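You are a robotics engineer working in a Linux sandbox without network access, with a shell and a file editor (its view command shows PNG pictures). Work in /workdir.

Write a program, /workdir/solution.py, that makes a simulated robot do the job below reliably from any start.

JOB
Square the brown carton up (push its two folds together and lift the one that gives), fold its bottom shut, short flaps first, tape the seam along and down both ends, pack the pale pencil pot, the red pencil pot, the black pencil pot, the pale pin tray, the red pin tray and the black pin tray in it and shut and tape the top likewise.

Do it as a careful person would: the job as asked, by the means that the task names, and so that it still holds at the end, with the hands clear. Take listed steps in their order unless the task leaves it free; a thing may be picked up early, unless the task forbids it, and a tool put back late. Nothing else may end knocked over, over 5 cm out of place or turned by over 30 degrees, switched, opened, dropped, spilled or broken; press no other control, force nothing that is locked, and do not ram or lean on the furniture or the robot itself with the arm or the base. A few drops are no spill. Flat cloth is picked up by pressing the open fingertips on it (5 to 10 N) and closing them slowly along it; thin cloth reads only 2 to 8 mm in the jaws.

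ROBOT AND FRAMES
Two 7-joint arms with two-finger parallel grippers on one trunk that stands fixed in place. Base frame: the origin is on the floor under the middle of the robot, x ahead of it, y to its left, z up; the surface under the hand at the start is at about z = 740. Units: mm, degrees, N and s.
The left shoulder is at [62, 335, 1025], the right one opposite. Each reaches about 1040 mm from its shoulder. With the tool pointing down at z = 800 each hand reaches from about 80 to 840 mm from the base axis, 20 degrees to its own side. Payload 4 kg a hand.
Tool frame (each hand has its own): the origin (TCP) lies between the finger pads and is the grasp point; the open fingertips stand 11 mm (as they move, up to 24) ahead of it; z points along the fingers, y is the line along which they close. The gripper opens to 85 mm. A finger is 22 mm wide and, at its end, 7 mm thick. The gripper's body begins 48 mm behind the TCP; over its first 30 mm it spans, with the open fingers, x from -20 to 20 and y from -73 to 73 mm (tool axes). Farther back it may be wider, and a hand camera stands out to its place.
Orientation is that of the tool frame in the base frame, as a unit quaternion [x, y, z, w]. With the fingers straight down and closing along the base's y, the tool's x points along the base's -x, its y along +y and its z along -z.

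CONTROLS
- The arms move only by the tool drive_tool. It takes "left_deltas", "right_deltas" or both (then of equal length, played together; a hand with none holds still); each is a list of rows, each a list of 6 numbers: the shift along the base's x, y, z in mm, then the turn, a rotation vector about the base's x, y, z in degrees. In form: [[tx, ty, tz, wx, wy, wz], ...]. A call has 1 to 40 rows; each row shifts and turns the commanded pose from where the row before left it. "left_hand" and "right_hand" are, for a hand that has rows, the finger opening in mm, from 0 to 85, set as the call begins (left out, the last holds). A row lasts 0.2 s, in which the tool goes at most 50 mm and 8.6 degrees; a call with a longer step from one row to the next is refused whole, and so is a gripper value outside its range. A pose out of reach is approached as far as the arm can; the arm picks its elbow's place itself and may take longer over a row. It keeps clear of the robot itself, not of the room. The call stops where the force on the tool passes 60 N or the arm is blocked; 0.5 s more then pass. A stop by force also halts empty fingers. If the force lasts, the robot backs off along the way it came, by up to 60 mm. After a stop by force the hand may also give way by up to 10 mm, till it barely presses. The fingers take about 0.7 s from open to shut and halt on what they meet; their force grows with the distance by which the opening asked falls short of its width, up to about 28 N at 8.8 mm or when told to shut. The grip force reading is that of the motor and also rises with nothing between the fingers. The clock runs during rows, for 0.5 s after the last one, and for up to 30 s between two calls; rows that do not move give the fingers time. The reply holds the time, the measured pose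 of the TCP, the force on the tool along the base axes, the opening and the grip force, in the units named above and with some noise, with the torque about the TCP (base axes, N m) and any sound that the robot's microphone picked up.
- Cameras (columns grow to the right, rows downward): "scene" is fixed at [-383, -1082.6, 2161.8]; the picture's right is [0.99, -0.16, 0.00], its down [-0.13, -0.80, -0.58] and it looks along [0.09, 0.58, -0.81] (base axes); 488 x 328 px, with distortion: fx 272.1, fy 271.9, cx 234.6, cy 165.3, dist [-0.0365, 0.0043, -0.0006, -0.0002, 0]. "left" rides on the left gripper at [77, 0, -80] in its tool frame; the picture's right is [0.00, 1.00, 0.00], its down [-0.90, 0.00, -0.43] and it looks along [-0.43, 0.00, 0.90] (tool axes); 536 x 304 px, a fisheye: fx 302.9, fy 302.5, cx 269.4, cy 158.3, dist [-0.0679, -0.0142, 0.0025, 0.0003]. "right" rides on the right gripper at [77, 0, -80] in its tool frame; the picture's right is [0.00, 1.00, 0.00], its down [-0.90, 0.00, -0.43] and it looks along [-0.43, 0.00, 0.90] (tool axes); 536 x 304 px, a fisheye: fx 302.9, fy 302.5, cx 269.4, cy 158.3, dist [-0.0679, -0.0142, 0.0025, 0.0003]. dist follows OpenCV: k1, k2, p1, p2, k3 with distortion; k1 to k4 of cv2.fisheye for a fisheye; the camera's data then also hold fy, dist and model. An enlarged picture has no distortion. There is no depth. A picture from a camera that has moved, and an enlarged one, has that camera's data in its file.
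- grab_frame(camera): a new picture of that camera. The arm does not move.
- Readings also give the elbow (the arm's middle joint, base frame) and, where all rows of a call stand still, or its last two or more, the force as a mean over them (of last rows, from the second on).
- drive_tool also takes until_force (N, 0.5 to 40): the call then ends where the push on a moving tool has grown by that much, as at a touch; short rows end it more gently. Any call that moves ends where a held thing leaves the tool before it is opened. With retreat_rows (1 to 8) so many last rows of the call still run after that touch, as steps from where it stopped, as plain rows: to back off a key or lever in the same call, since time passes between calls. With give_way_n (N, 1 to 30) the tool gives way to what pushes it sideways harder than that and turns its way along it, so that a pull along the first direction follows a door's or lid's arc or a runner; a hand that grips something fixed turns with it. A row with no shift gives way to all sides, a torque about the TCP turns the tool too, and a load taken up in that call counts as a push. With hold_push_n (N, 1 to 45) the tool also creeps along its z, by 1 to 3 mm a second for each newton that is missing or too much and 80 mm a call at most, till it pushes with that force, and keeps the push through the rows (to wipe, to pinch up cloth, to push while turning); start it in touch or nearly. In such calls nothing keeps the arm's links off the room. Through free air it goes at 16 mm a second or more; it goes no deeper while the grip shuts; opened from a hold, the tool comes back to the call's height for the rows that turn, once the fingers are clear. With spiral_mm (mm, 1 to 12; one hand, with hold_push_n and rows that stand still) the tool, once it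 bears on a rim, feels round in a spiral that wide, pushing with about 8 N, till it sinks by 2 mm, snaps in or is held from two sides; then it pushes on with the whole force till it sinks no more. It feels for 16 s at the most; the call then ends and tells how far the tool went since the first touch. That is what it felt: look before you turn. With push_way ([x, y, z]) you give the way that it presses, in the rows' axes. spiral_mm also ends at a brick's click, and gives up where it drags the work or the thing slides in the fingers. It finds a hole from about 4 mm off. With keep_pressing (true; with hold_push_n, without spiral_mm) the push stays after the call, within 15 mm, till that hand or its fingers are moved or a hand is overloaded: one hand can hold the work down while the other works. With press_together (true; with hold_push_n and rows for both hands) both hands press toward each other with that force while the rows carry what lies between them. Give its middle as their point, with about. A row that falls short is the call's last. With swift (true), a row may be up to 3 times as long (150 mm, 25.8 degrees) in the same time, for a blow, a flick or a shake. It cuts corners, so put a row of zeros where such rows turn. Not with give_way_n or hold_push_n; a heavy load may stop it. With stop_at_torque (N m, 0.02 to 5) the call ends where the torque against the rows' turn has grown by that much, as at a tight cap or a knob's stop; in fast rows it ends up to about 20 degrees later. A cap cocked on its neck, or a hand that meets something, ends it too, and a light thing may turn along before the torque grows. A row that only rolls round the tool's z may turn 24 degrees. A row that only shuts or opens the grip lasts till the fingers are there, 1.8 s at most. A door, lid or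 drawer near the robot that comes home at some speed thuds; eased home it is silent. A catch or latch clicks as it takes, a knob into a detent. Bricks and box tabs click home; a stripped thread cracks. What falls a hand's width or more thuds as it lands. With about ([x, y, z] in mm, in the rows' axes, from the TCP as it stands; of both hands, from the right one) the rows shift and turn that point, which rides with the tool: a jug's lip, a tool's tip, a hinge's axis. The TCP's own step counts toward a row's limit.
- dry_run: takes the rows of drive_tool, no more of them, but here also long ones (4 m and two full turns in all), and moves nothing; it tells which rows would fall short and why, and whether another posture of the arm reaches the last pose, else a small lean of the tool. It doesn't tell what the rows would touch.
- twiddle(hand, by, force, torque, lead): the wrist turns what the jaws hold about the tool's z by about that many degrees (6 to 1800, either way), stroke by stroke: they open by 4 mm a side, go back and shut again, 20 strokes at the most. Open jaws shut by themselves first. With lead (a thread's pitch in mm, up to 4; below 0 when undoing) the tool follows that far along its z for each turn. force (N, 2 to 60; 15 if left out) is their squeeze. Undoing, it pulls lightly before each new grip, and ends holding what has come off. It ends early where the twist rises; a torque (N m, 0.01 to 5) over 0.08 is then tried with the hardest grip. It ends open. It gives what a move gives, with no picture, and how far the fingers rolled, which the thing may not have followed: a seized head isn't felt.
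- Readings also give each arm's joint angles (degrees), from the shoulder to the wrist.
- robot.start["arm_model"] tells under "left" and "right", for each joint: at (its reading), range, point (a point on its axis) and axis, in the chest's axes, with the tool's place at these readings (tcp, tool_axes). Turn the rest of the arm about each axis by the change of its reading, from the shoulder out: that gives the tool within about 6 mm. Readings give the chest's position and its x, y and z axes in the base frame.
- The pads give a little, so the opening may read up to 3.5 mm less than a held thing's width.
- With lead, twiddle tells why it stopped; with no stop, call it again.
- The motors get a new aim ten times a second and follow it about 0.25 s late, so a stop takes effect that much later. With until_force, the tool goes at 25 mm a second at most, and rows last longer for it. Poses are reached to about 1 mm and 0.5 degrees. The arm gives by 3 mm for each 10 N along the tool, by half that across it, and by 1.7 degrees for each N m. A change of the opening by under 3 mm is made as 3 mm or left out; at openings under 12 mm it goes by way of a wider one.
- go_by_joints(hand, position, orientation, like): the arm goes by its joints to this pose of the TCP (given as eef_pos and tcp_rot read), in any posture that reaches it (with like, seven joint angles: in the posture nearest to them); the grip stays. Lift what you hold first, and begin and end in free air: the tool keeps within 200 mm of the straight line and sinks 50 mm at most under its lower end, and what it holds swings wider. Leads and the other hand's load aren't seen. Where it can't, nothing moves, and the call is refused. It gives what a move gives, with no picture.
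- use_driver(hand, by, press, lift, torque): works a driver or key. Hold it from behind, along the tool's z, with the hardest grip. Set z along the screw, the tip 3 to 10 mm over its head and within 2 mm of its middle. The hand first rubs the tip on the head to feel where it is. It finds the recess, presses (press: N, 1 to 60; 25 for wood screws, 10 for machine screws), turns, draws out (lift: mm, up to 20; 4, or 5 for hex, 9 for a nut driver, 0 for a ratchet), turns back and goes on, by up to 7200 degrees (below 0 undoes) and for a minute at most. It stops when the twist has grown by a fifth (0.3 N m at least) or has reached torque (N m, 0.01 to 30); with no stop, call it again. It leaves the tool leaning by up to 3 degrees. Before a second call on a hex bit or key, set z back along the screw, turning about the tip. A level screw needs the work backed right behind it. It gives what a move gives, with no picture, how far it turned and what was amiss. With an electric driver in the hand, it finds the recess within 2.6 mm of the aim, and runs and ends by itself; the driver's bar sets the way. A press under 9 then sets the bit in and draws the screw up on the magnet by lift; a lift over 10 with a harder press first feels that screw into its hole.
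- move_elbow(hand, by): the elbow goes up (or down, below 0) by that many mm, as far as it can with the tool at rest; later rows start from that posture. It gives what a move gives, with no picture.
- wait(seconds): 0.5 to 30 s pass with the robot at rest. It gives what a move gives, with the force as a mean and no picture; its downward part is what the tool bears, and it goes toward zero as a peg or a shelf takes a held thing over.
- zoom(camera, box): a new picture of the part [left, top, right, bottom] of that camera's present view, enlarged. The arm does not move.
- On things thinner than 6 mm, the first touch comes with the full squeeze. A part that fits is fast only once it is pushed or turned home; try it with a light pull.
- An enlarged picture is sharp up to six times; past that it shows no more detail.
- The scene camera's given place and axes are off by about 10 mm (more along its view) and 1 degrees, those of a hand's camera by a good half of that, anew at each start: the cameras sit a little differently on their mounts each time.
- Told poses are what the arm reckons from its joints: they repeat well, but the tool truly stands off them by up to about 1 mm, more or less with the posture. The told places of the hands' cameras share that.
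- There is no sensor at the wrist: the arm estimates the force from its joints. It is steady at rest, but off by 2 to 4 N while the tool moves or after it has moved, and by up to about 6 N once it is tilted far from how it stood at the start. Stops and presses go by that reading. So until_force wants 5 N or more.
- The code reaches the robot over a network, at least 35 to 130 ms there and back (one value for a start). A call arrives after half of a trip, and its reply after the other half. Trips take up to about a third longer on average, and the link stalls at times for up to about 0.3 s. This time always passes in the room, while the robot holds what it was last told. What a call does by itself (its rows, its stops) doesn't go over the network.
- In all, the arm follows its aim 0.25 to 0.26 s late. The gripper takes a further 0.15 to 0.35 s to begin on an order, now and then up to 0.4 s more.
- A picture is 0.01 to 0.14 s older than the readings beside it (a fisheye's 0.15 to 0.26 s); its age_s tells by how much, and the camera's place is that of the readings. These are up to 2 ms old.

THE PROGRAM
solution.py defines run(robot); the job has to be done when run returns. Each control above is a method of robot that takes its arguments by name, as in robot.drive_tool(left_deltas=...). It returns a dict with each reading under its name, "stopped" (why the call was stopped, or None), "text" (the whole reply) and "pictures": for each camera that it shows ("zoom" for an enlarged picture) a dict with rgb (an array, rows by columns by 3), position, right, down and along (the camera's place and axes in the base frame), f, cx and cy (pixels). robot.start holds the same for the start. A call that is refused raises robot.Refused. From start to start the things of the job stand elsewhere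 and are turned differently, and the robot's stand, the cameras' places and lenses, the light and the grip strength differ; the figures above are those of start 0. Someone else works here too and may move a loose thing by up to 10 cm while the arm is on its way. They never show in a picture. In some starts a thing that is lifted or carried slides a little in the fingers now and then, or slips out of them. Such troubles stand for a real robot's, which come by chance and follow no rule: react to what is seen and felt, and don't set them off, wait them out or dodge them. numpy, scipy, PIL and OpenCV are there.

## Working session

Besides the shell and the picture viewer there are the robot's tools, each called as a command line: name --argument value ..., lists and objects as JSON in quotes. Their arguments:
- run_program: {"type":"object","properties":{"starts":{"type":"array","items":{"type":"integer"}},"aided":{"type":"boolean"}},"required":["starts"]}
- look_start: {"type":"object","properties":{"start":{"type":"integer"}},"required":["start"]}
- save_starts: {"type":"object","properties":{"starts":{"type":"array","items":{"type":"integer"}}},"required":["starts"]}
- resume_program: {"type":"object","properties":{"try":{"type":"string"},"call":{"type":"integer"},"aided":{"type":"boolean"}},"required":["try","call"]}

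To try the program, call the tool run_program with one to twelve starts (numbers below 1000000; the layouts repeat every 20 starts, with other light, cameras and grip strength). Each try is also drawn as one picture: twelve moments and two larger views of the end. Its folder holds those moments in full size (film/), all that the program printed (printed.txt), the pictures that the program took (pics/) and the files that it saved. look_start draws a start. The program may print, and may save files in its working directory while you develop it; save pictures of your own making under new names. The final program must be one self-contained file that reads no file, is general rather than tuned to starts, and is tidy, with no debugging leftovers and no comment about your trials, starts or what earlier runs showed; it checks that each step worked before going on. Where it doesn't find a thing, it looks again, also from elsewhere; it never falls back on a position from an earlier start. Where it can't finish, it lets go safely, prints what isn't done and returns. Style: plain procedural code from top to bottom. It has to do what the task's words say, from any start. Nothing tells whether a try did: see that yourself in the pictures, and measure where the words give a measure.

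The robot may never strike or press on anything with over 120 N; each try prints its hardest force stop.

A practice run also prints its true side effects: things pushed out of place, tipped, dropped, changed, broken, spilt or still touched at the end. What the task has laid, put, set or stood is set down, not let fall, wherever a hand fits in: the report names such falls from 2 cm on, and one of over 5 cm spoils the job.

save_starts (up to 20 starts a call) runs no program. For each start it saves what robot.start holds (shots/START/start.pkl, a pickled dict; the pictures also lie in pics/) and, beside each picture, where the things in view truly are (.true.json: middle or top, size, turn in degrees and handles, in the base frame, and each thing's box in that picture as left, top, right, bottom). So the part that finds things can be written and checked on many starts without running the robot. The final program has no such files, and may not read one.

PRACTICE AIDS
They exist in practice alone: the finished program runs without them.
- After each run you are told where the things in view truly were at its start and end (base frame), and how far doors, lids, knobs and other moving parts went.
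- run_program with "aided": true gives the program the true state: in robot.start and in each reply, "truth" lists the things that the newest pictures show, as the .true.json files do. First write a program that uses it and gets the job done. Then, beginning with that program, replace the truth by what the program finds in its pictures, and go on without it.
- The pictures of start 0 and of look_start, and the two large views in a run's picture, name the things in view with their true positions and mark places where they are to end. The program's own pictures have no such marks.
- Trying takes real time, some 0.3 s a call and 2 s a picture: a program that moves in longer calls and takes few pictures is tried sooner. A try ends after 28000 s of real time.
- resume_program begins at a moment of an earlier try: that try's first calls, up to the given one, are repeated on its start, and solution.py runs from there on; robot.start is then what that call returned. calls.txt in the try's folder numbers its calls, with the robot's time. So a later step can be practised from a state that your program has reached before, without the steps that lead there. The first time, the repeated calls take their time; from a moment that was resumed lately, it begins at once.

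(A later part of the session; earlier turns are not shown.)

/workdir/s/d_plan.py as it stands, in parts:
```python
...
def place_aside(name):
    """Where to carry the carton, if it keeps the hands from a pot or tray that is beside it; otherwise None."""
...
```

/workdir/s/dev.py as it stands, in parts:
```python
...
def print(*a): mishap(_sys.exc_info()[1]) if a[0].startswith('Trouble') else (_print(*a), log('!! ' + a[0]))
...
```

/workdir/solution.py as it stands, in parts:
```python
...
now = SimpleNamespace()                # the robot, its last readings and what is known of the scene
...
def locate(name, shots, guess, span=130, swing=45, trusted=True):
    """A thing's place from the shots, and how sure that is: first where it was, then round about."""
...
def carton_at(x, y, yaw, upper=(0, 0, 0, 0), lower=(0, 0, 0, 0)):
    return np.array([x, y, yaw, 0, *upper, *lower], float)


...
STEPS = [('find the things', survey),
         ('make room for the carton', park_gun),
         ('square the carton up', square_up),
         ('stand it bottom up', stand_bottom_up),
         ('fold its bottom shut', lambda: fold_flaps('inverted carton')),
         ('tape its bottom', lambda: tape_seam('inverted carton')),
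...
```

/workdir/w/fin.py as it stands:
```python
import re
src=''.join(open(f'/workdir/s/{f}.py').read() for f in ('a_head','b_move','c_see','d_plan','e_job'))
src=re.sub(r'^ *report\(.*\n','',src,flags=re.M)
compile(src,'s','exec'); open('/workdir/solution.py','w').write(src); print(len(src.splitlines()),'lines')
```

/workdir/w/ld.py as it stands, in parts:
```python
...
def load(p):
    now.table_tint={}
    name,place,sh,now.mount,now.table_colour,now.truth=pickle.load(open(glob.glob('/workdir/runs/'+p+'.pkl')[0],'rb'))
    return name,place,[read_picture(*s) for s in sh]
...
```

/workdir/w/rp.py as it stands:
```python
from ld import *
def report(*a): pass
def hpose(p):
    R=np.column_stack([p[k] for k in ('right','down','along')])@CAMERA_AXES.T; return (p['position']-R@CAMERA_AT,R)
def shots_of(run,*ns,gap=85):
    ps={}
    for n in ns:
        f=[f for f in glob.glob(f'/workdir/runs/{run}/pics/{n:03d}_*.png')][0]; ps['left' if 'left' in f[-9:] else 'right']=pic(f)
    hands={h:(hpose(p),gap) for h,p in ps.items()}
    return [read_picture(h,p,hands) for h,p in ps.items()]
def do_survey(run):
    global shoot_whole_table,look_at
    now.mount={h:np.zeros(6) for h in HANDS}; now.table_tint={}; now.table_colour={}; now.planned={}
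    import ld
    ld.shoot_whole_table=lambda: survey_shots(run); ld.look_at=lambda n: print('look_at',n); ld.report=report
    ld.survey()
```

```bash
cd /workdir/w && cat > mk140.py <<'E'
from rp import *
import subprocess
now.__dict__.update(pickle.load(open('st140.pkl','rb')))
n='black pencil pot'
now.places[n]=np.array([613,-238,112.5,0,90,0])
now.places['tape gun']=now.gun_home.copy()
g,s=locate('tape gun',shots_of('102_start140',355,356),now.gun_home,130,45); print(g,s)
now.places['tape gun']=g; now.gun_parking=g
now.planned={'upright carton':carton_at(480,-340,-80,lower=(90,)*4)}
now.fallen={n}; now.blocked=[]; now.untidy=False; now.held=None; now.grip=None; now.load=[]; now.holder='right'
KEEP=('blocked','untidy','fallen','mount','table_colour','table_tint','places','table_edges','gun_home','gun_parking','held','holder','grip','load','planned')
os.makedirs('/workdir/w/fake',exist_ok=True)
st=base64.b64encode(zlib.compress(pickle.dumps({k:getattr(now,k) for k in KEEP}))).decode()
src=''.join(open(f'/workdir/s/{f}.py').read() for f in ('a_head','b_move','c_see','d_plan','e_job','dev'))
print([ (i,w) for i,(w,_) in enumerate(STEPS)], place_aside(n))
open('/workdir/solution.py','w').write(src+f'\nSTATE={st!r}\nFIRST=10\nLAST=15\nSNAP=[]\nMISHAPS=4\nPATCH=""\n')
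E
OMP_NUM_THREADS=1 python3 mk140.py; python3 -m py_compile ../solution.py
```

```text
[ 488.33 -703.93   22.99] 0.9389312977099237
[(0, 'find the things'), (1, 'make room for the carton'), (2, 'square the carton up'), (3, 'stand it bottom up'), (4, 'fold its bottom shut'), (5, 'tape its bottom'), (6, 'stand it upright'), (7, 'open its top'), (8, 'pack the pale pencil pot'), (9, 'pack the red pencil pot'), (10, 'pack the black pencil pot'), (11, 'pack the pale pin tray'), (12, 'pack the red pin tray'), (13, 'pack the black pin tray'), (14, 'fold its top shut'), (15, 'tape its top'), (16, 'put the tape gun back')] [ 400.   -380.    -81.12   -0.26    0.07    1.36  -12.24  -17.7    90.01   90.     89.99   90.  ]
```

resume_program --try "102_start140" --call 313

```text
start 140: the program ran to its end; ended at 1385 s after 206 calls; force stops 0; side effects: none; picture: runs/103_start140/film.png
truly, at the start (base frame, mm): brown carton middle [473.0, -307.0, 742.0], turned -105.0 degrees; pale pencil pot middle [357.0, 175.0, 775.0], turned 55.0 degrees; brown carton inside top [432.0, -296.0, 823.0], turned -105.0 degrees; red pencil pot middle [357.0, 45.0, 775.0], turned -108.0 degrees; black pencil pot middle [603.0, 117.0, 775.0], turned -4.0 degrees; pale pin tray middle [345.0, -67.0, 757.0], turned -99.0 degrees; red pin tray middle [484.0, -78.0, 757.0], turned -170.0 degrees; black pin tray middle [511.0, 44.0, 757.0], turned -16.0 degrees; brown carton left wall middle [481.0, -278.0, 748.0], turned to 2.0 degrees (shut 90.0, open 0.0); brown carton left bottom flap middle [399.0, -256.0, 748.0], turned to 0.0 degrees (shut 90.0, open 0.0); brown carton front bottom flap middle [387.0, -284.0, 742.0], turned to 0.0 degrees (shut 90.0,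 open 0.0); brown carton left top flap middle [563.0, -301.0, 748.0], turned to 0.0 degrees (shut 90.0, open 0.0); brown carton front top flap middle [558.0, -331.0, 742.0], turned to 0.0 degrees (shut 90.0, open 0.0); brown carton back wall middle [431.0, -462.0, 751.0], turned to 178.0 degrees (shut 90.0, open 0.0); brown carton back bottom flap middle [345.0, -438.0, 751.0], turned to 0.0 degrees (shut 90.0, open 0.0); brown carton back top flap middle [516.0, -485.0, 751.0], turned to 0.0 degrees (shut 90.0, open 0.0)
truly, at the end (base frame, mm): brown carton middle [561.0, -327.0, 790.0], turned -81.0 degrees; pale pencil pot middle [513.0, -270.0, 782.0], turned 10.0 degrees; red pencil pot middle [525.0, -329.0, 778.0], turned -170.0 degrees; black pencil pot middle [536.0, -397.0, 782.0], turned -81.0 degrees; pale pin tray middle [441.0, -283.0, 764.0], turned 9.0 degrees; red pin tray middle [450.0, -340.0, 762.0], turned -171.0 degrees; black pin tray middle [462.0, -410.0, 764.0], turned -171.0 degrees; brown carton back top flap middle [431.0, -352.0, 863.0], turned to 52.3 degrees (shut 90.0, open 0.0); brown carton right top flap middle [490.0, -412.0, 835.0], turned to 88.4 degrees (shut 90.0, open 0.0); brown carton left top flap middle [470.0, -271.0, 835.0], turned to 88.1 degrees (shut 90.0, open 0.0); brown carton front top flap middle [532.0, -332.0, 866.0], turned to 46.2 degrees (shut 90.0, open 0.0); brown carton right wall middle [497.0, -452.0, 790.0], turned to 88.5 degrees (shut 90.0, open 0.0); brown carton left wall middle [463.0, -231.0, 790.0], turned to 88.5 degrees (shut 90.0, open 0.0); brown carton back wall middle [400.0, -356.0, 790.0], turned to 91.5 degrees (shut 90.0, open 0.0); brown carton right bottom flap middle [490.0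, -412.0, 745.0], turned to 89.7 degrees (shut 90.0, open 0.0); brown carton left bottom flap middle [470.0, -271.0, 745.0], turned to 89.7 degrees (shut 90.0, open 0.0)
truly, parts that move: brown carton left wall turns from 90 (shut) to 0 (open) degrees: 2 at the start, 2 to 133.9 on the way, 88.5 at the end; brown carton left bottom flap turns from 90 (shut) to 0 (open) degrees: 0 at the start, 0 to 93.2 on the way, 89.7 at the end; brown carton front bottom flap turns from 90 (shut) to 0 (open) degrees: 0 at the start, 0 to 90.4 on the way, 89.9 at the end; brown carton left top flap turns from 90 (shut) to 0 (open) degrees: 0 at the start, 0 to 94.1 on the way, 88.1 at the end; brown carton front top flap turns from 90 (shut) to 0 (open) degrees: 0 at the start, -44.1 to 90.3 on the way, 46.2 at the end; brown carton back wall turns from 90 (shut) to 0 (open) degrees: 178 at the start, 46.1 to 178 on the way, 91.5 at the end; brown carton back bottom flap turns from 90 (shut) to 0 (open) degrees: 0 at the start, -3.2 to 90.3 on the way, 89.9 at the end; brown carton back top flap turns from 90 (shut) to 0 (open) degrees: 0 at the start, -32.8 to 90.4 on the way, 52.3 at the end
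```

```bash
cd /workdir && cp -r s s_bak18 && cat runs/103_start140/printed.txt; grep -v "put  \|carry  " runs/103_start140/log.txt | cut -c1-130 | head -70; python3 w/fin.py; python3 w/lint.py; diff w/sol_B.py solution.py; cp solution.py w/sol_C.py; md5sum solution.py
```

```text
10 pack the black pencil pot t 856.5
  886 upright carton [ 475 -342  -81    0   -5    2  -13  -14   90   90   90   90] 0.83  
  921 upright carton [ 401 -380  -82    0    0    1  -13  -17   90   90   90   90] 0.93  
  921 upright carton [ 401 -380  -82    0    0    0  -13  -17   90   90   90   90] 0.91  
  921 upright carton [ 401 -380  -82    0    0    1  -13  -17   90   90   90   90] 0.93  
  942 black pencil pot [ 613.7 -240.3  112.6   -0.    90.     0. ] 1.00 
  974 black pencil pot [ 340.6  119.4 -150.1] 1.00 
  974 black pencil pot [ 340.6  119.4 -150.1] 1.00 
  999 black pencil pot [ 339.4  119.4 -149.7] 1.00 
  1000 black pencil pot [ 339.5  119.5 -149.2] 0.98 
  1024 black pencil pot [ 340.8  120.  -149.9    0.   180.     0. ] 1.00 
  1059 black pencil pot [ 339.5  120.  -120.1    0.    90.     0. ] 1.00 
  1059 black pencil pot [ 339.5  120.  -120.1    0.    90.     0. ] 1.00 
  1070 black pencil pot [ 339.3  119.2 -119.8    0.    90.     0. ] 0.99 
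  1106 black pencil pot [ 338.1  113.9 -119.8] 1.00 
  1106 black pencil pot [ 338.1  113.9 -119.8] 1.00 
  1122 black pencil pot [ 337.9  113.  -119.2] 1.00 
  1123 black pencil pot [ 337.   112.9 -118.5] 0.97 
  1136 upright carton [ 402 -384  -82   -1   -1    3  -16  -14   90   90   90   90] 0.93  
  1155 upright carton [ 400 -379  -82   -1    3   -1  -16  -15   90   90   90   90] 0.89  
11 pack the pale pin tray t 1155.4
  1162 pale pin tray [345.  -68.4  80.9] 1.00 
  1163 pale pin tray [345.2 -68.6  80.7] 1.00 
  1175 upright carton [ 400 -381  -82   -1    0    3  -20  -20   90   90   90   90] 0.97  
  1192 upright carton [ 400 -381  -82   -1    0    4  -22  -20   90   90   90   90] 0.97  
12 pack the red pin tray t 1192.3
  1197 red pin tray [484.4 -78.4  10.2] 1.00 
  1199 red pin tray [484.6 -78.5  10. ] 1.00 
  1209 upright carton [ 400 -379  -82   -1    2    1  -17  -21   90   90   90   90] 0.97  
  1227 upright carton [ 399 -380  -82   -1    2    1  -16  -22   90   90   90   90] 0.97  
13 pack the black pin tray t 1227.1
  1235 black pin tray [509.9  42.5 -15.9] 1.00 
  1236 black pin tray [510.   42.8 -15.8] 1.00 
  1249 upright carton [ 399 -379  -82    0    3    0  -13  -21   90   90   90   90] 0.97  
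  1267 upright carton [ 400 -380  -82   -1    2    1  -17  -20   90   90   90   90] 0.99  
14 fold its top shut t 1267.0
  1282 upright carton [ 401 -380  -82    0   -3    4  -13  -13   90   90   90   90] 0.90  
  1318 upright carton [ 481 -340  -81   -1    0    2  -12  -17   90   90   90   90] 0.95  
  1318 upright carton [ 481 -340  -81   -1    0    1  -13   12   90   90   90   90] 0.94  
  1318 upright carton [ 481 -340  -81   -1    0    2  -12  -17   90   90   90   90] 0.95  
  1325 upright carton [ 481 -340  -81   -1    1    2  -12  -17   90   90   90   90] 0.95  
  1325 upright carton [ 481 -340  -81   -1    1    2  -12  -17   90   90   90   90] 0.95  
  1325 upright carton [ 481 -340  -81   -1   -1    0  -14  -17   90   90   90   90] 0.00  
  1333 upright carton [ 480 -340  -81   -1    2    0  -10  -18   90   90   90   90] 0.88  
  1363 fold  0.00 F [0.8 1.4 9.2] [ 0.4 -2.9  4.5]
  1375 fold  0.00 F [1.5 0.7 8.6] [-6.2 -0.7 16.7]
  1385 upright carton [ 481 -342  -81   -1   88   88   51   45   90   90   90   90] 0.98  
  1385 upright carton [ 481 -342  -81   -1   88   88   51   45   90   90   90   90] 0.98  
  1385 upright carton [ 481 -342  -81   -1   88   88   50   45   90   90   90   90] 0.00  
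2112 lines
undefined set()
unused ['run'] []
long [(237, 126), (1122, 126), (1364, 126), (1859, 126)] 2123
648a649,651
>         if name in ITEMS and len(place) == 3:     # of the turns that look the same, take the nearest to the guess
>             symmetry = 90 if ITEMS[name] is POT else 180
>             place[2] -= symmetry * round((place[2] - guess[2]) / symmetry)
1247c1250,1251
<         return (leans[0] == leans[1]) * (30 + abs(leans[0]) / 25 + 8 * (width > 75)) + stretch(option[0], path(option))
---
>         only_moved = (leans[0] == leans[1]) * (30 + abs(leans[0]) / 25 + 8 * (width > 75))
>         return only_moved + stretch(option[0], path(option)) + 20 * now.failed_grips.count((option[0], *option[2:]))
1285a1290,1308
> def place_aside(name):
>     """Where to carry the carton, if it keeps the hands from a pot or tray that is beside it; otherwise None."""
>     place, planes = now.places[carton()], obstacles(others(carton()))
>     beside = obstacles({name: now.places[name]})
>     choices = [packing_choice] * (len(now.places[name]) == 3) + [tipping_choice]
>     if clearance(skin(shape(carton(), place)), beside) > 70 or any(choice(name)[1] < 60 for choice in choices):
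>         return None
> 
>     def footing(goal):
>         body = skin(shape(carton(), goal))
>         return crowding(body, planes, 40) + crowding(body, beside, 140) + max(0, overhang(body) + 20) ** 2
> 
>     def carrying(goal):
>         return sum(carrying_style(hand, carton(), place, carton(), goal, planes)[1] for hand in HANDS) / 2
>     goals = [np.r_[x, y, place[2:]] for x in range(400, 541, 20) for y in range(RIGHTMOST + 20, -179, 20)]
>     goal = cheapest(goals, lambda goal: apart(goal, place) / 40, footing, carrying)[0]
>     return goal if apart(goal, place) > 25 and carrying(goal) < 25 else None
> 
> 
1944a1968
>     now.failed_grips.append((hand, leans, flip, quarter))
1946a1971
>     now.failed_grips.clear()
1963c1988,1991
<         if len(now.places[name]) > 3 or hemmed_in(name):
---
>         aside = place_aside(name)
>         if aside is not None:
>             carry(carton(), aside)
>         elif len(now.places[name]) > 3 or hemmed_in(name):
2059c2087
<     now.fallen, now.blocked, now.untidy = set(), [], False
---
>     now.fallen, now.blocked, now.failed_grips, now.untidy = set(), [], [], False
feca48e41a0b0ac0315b4d125f6c4187  solution.py
```

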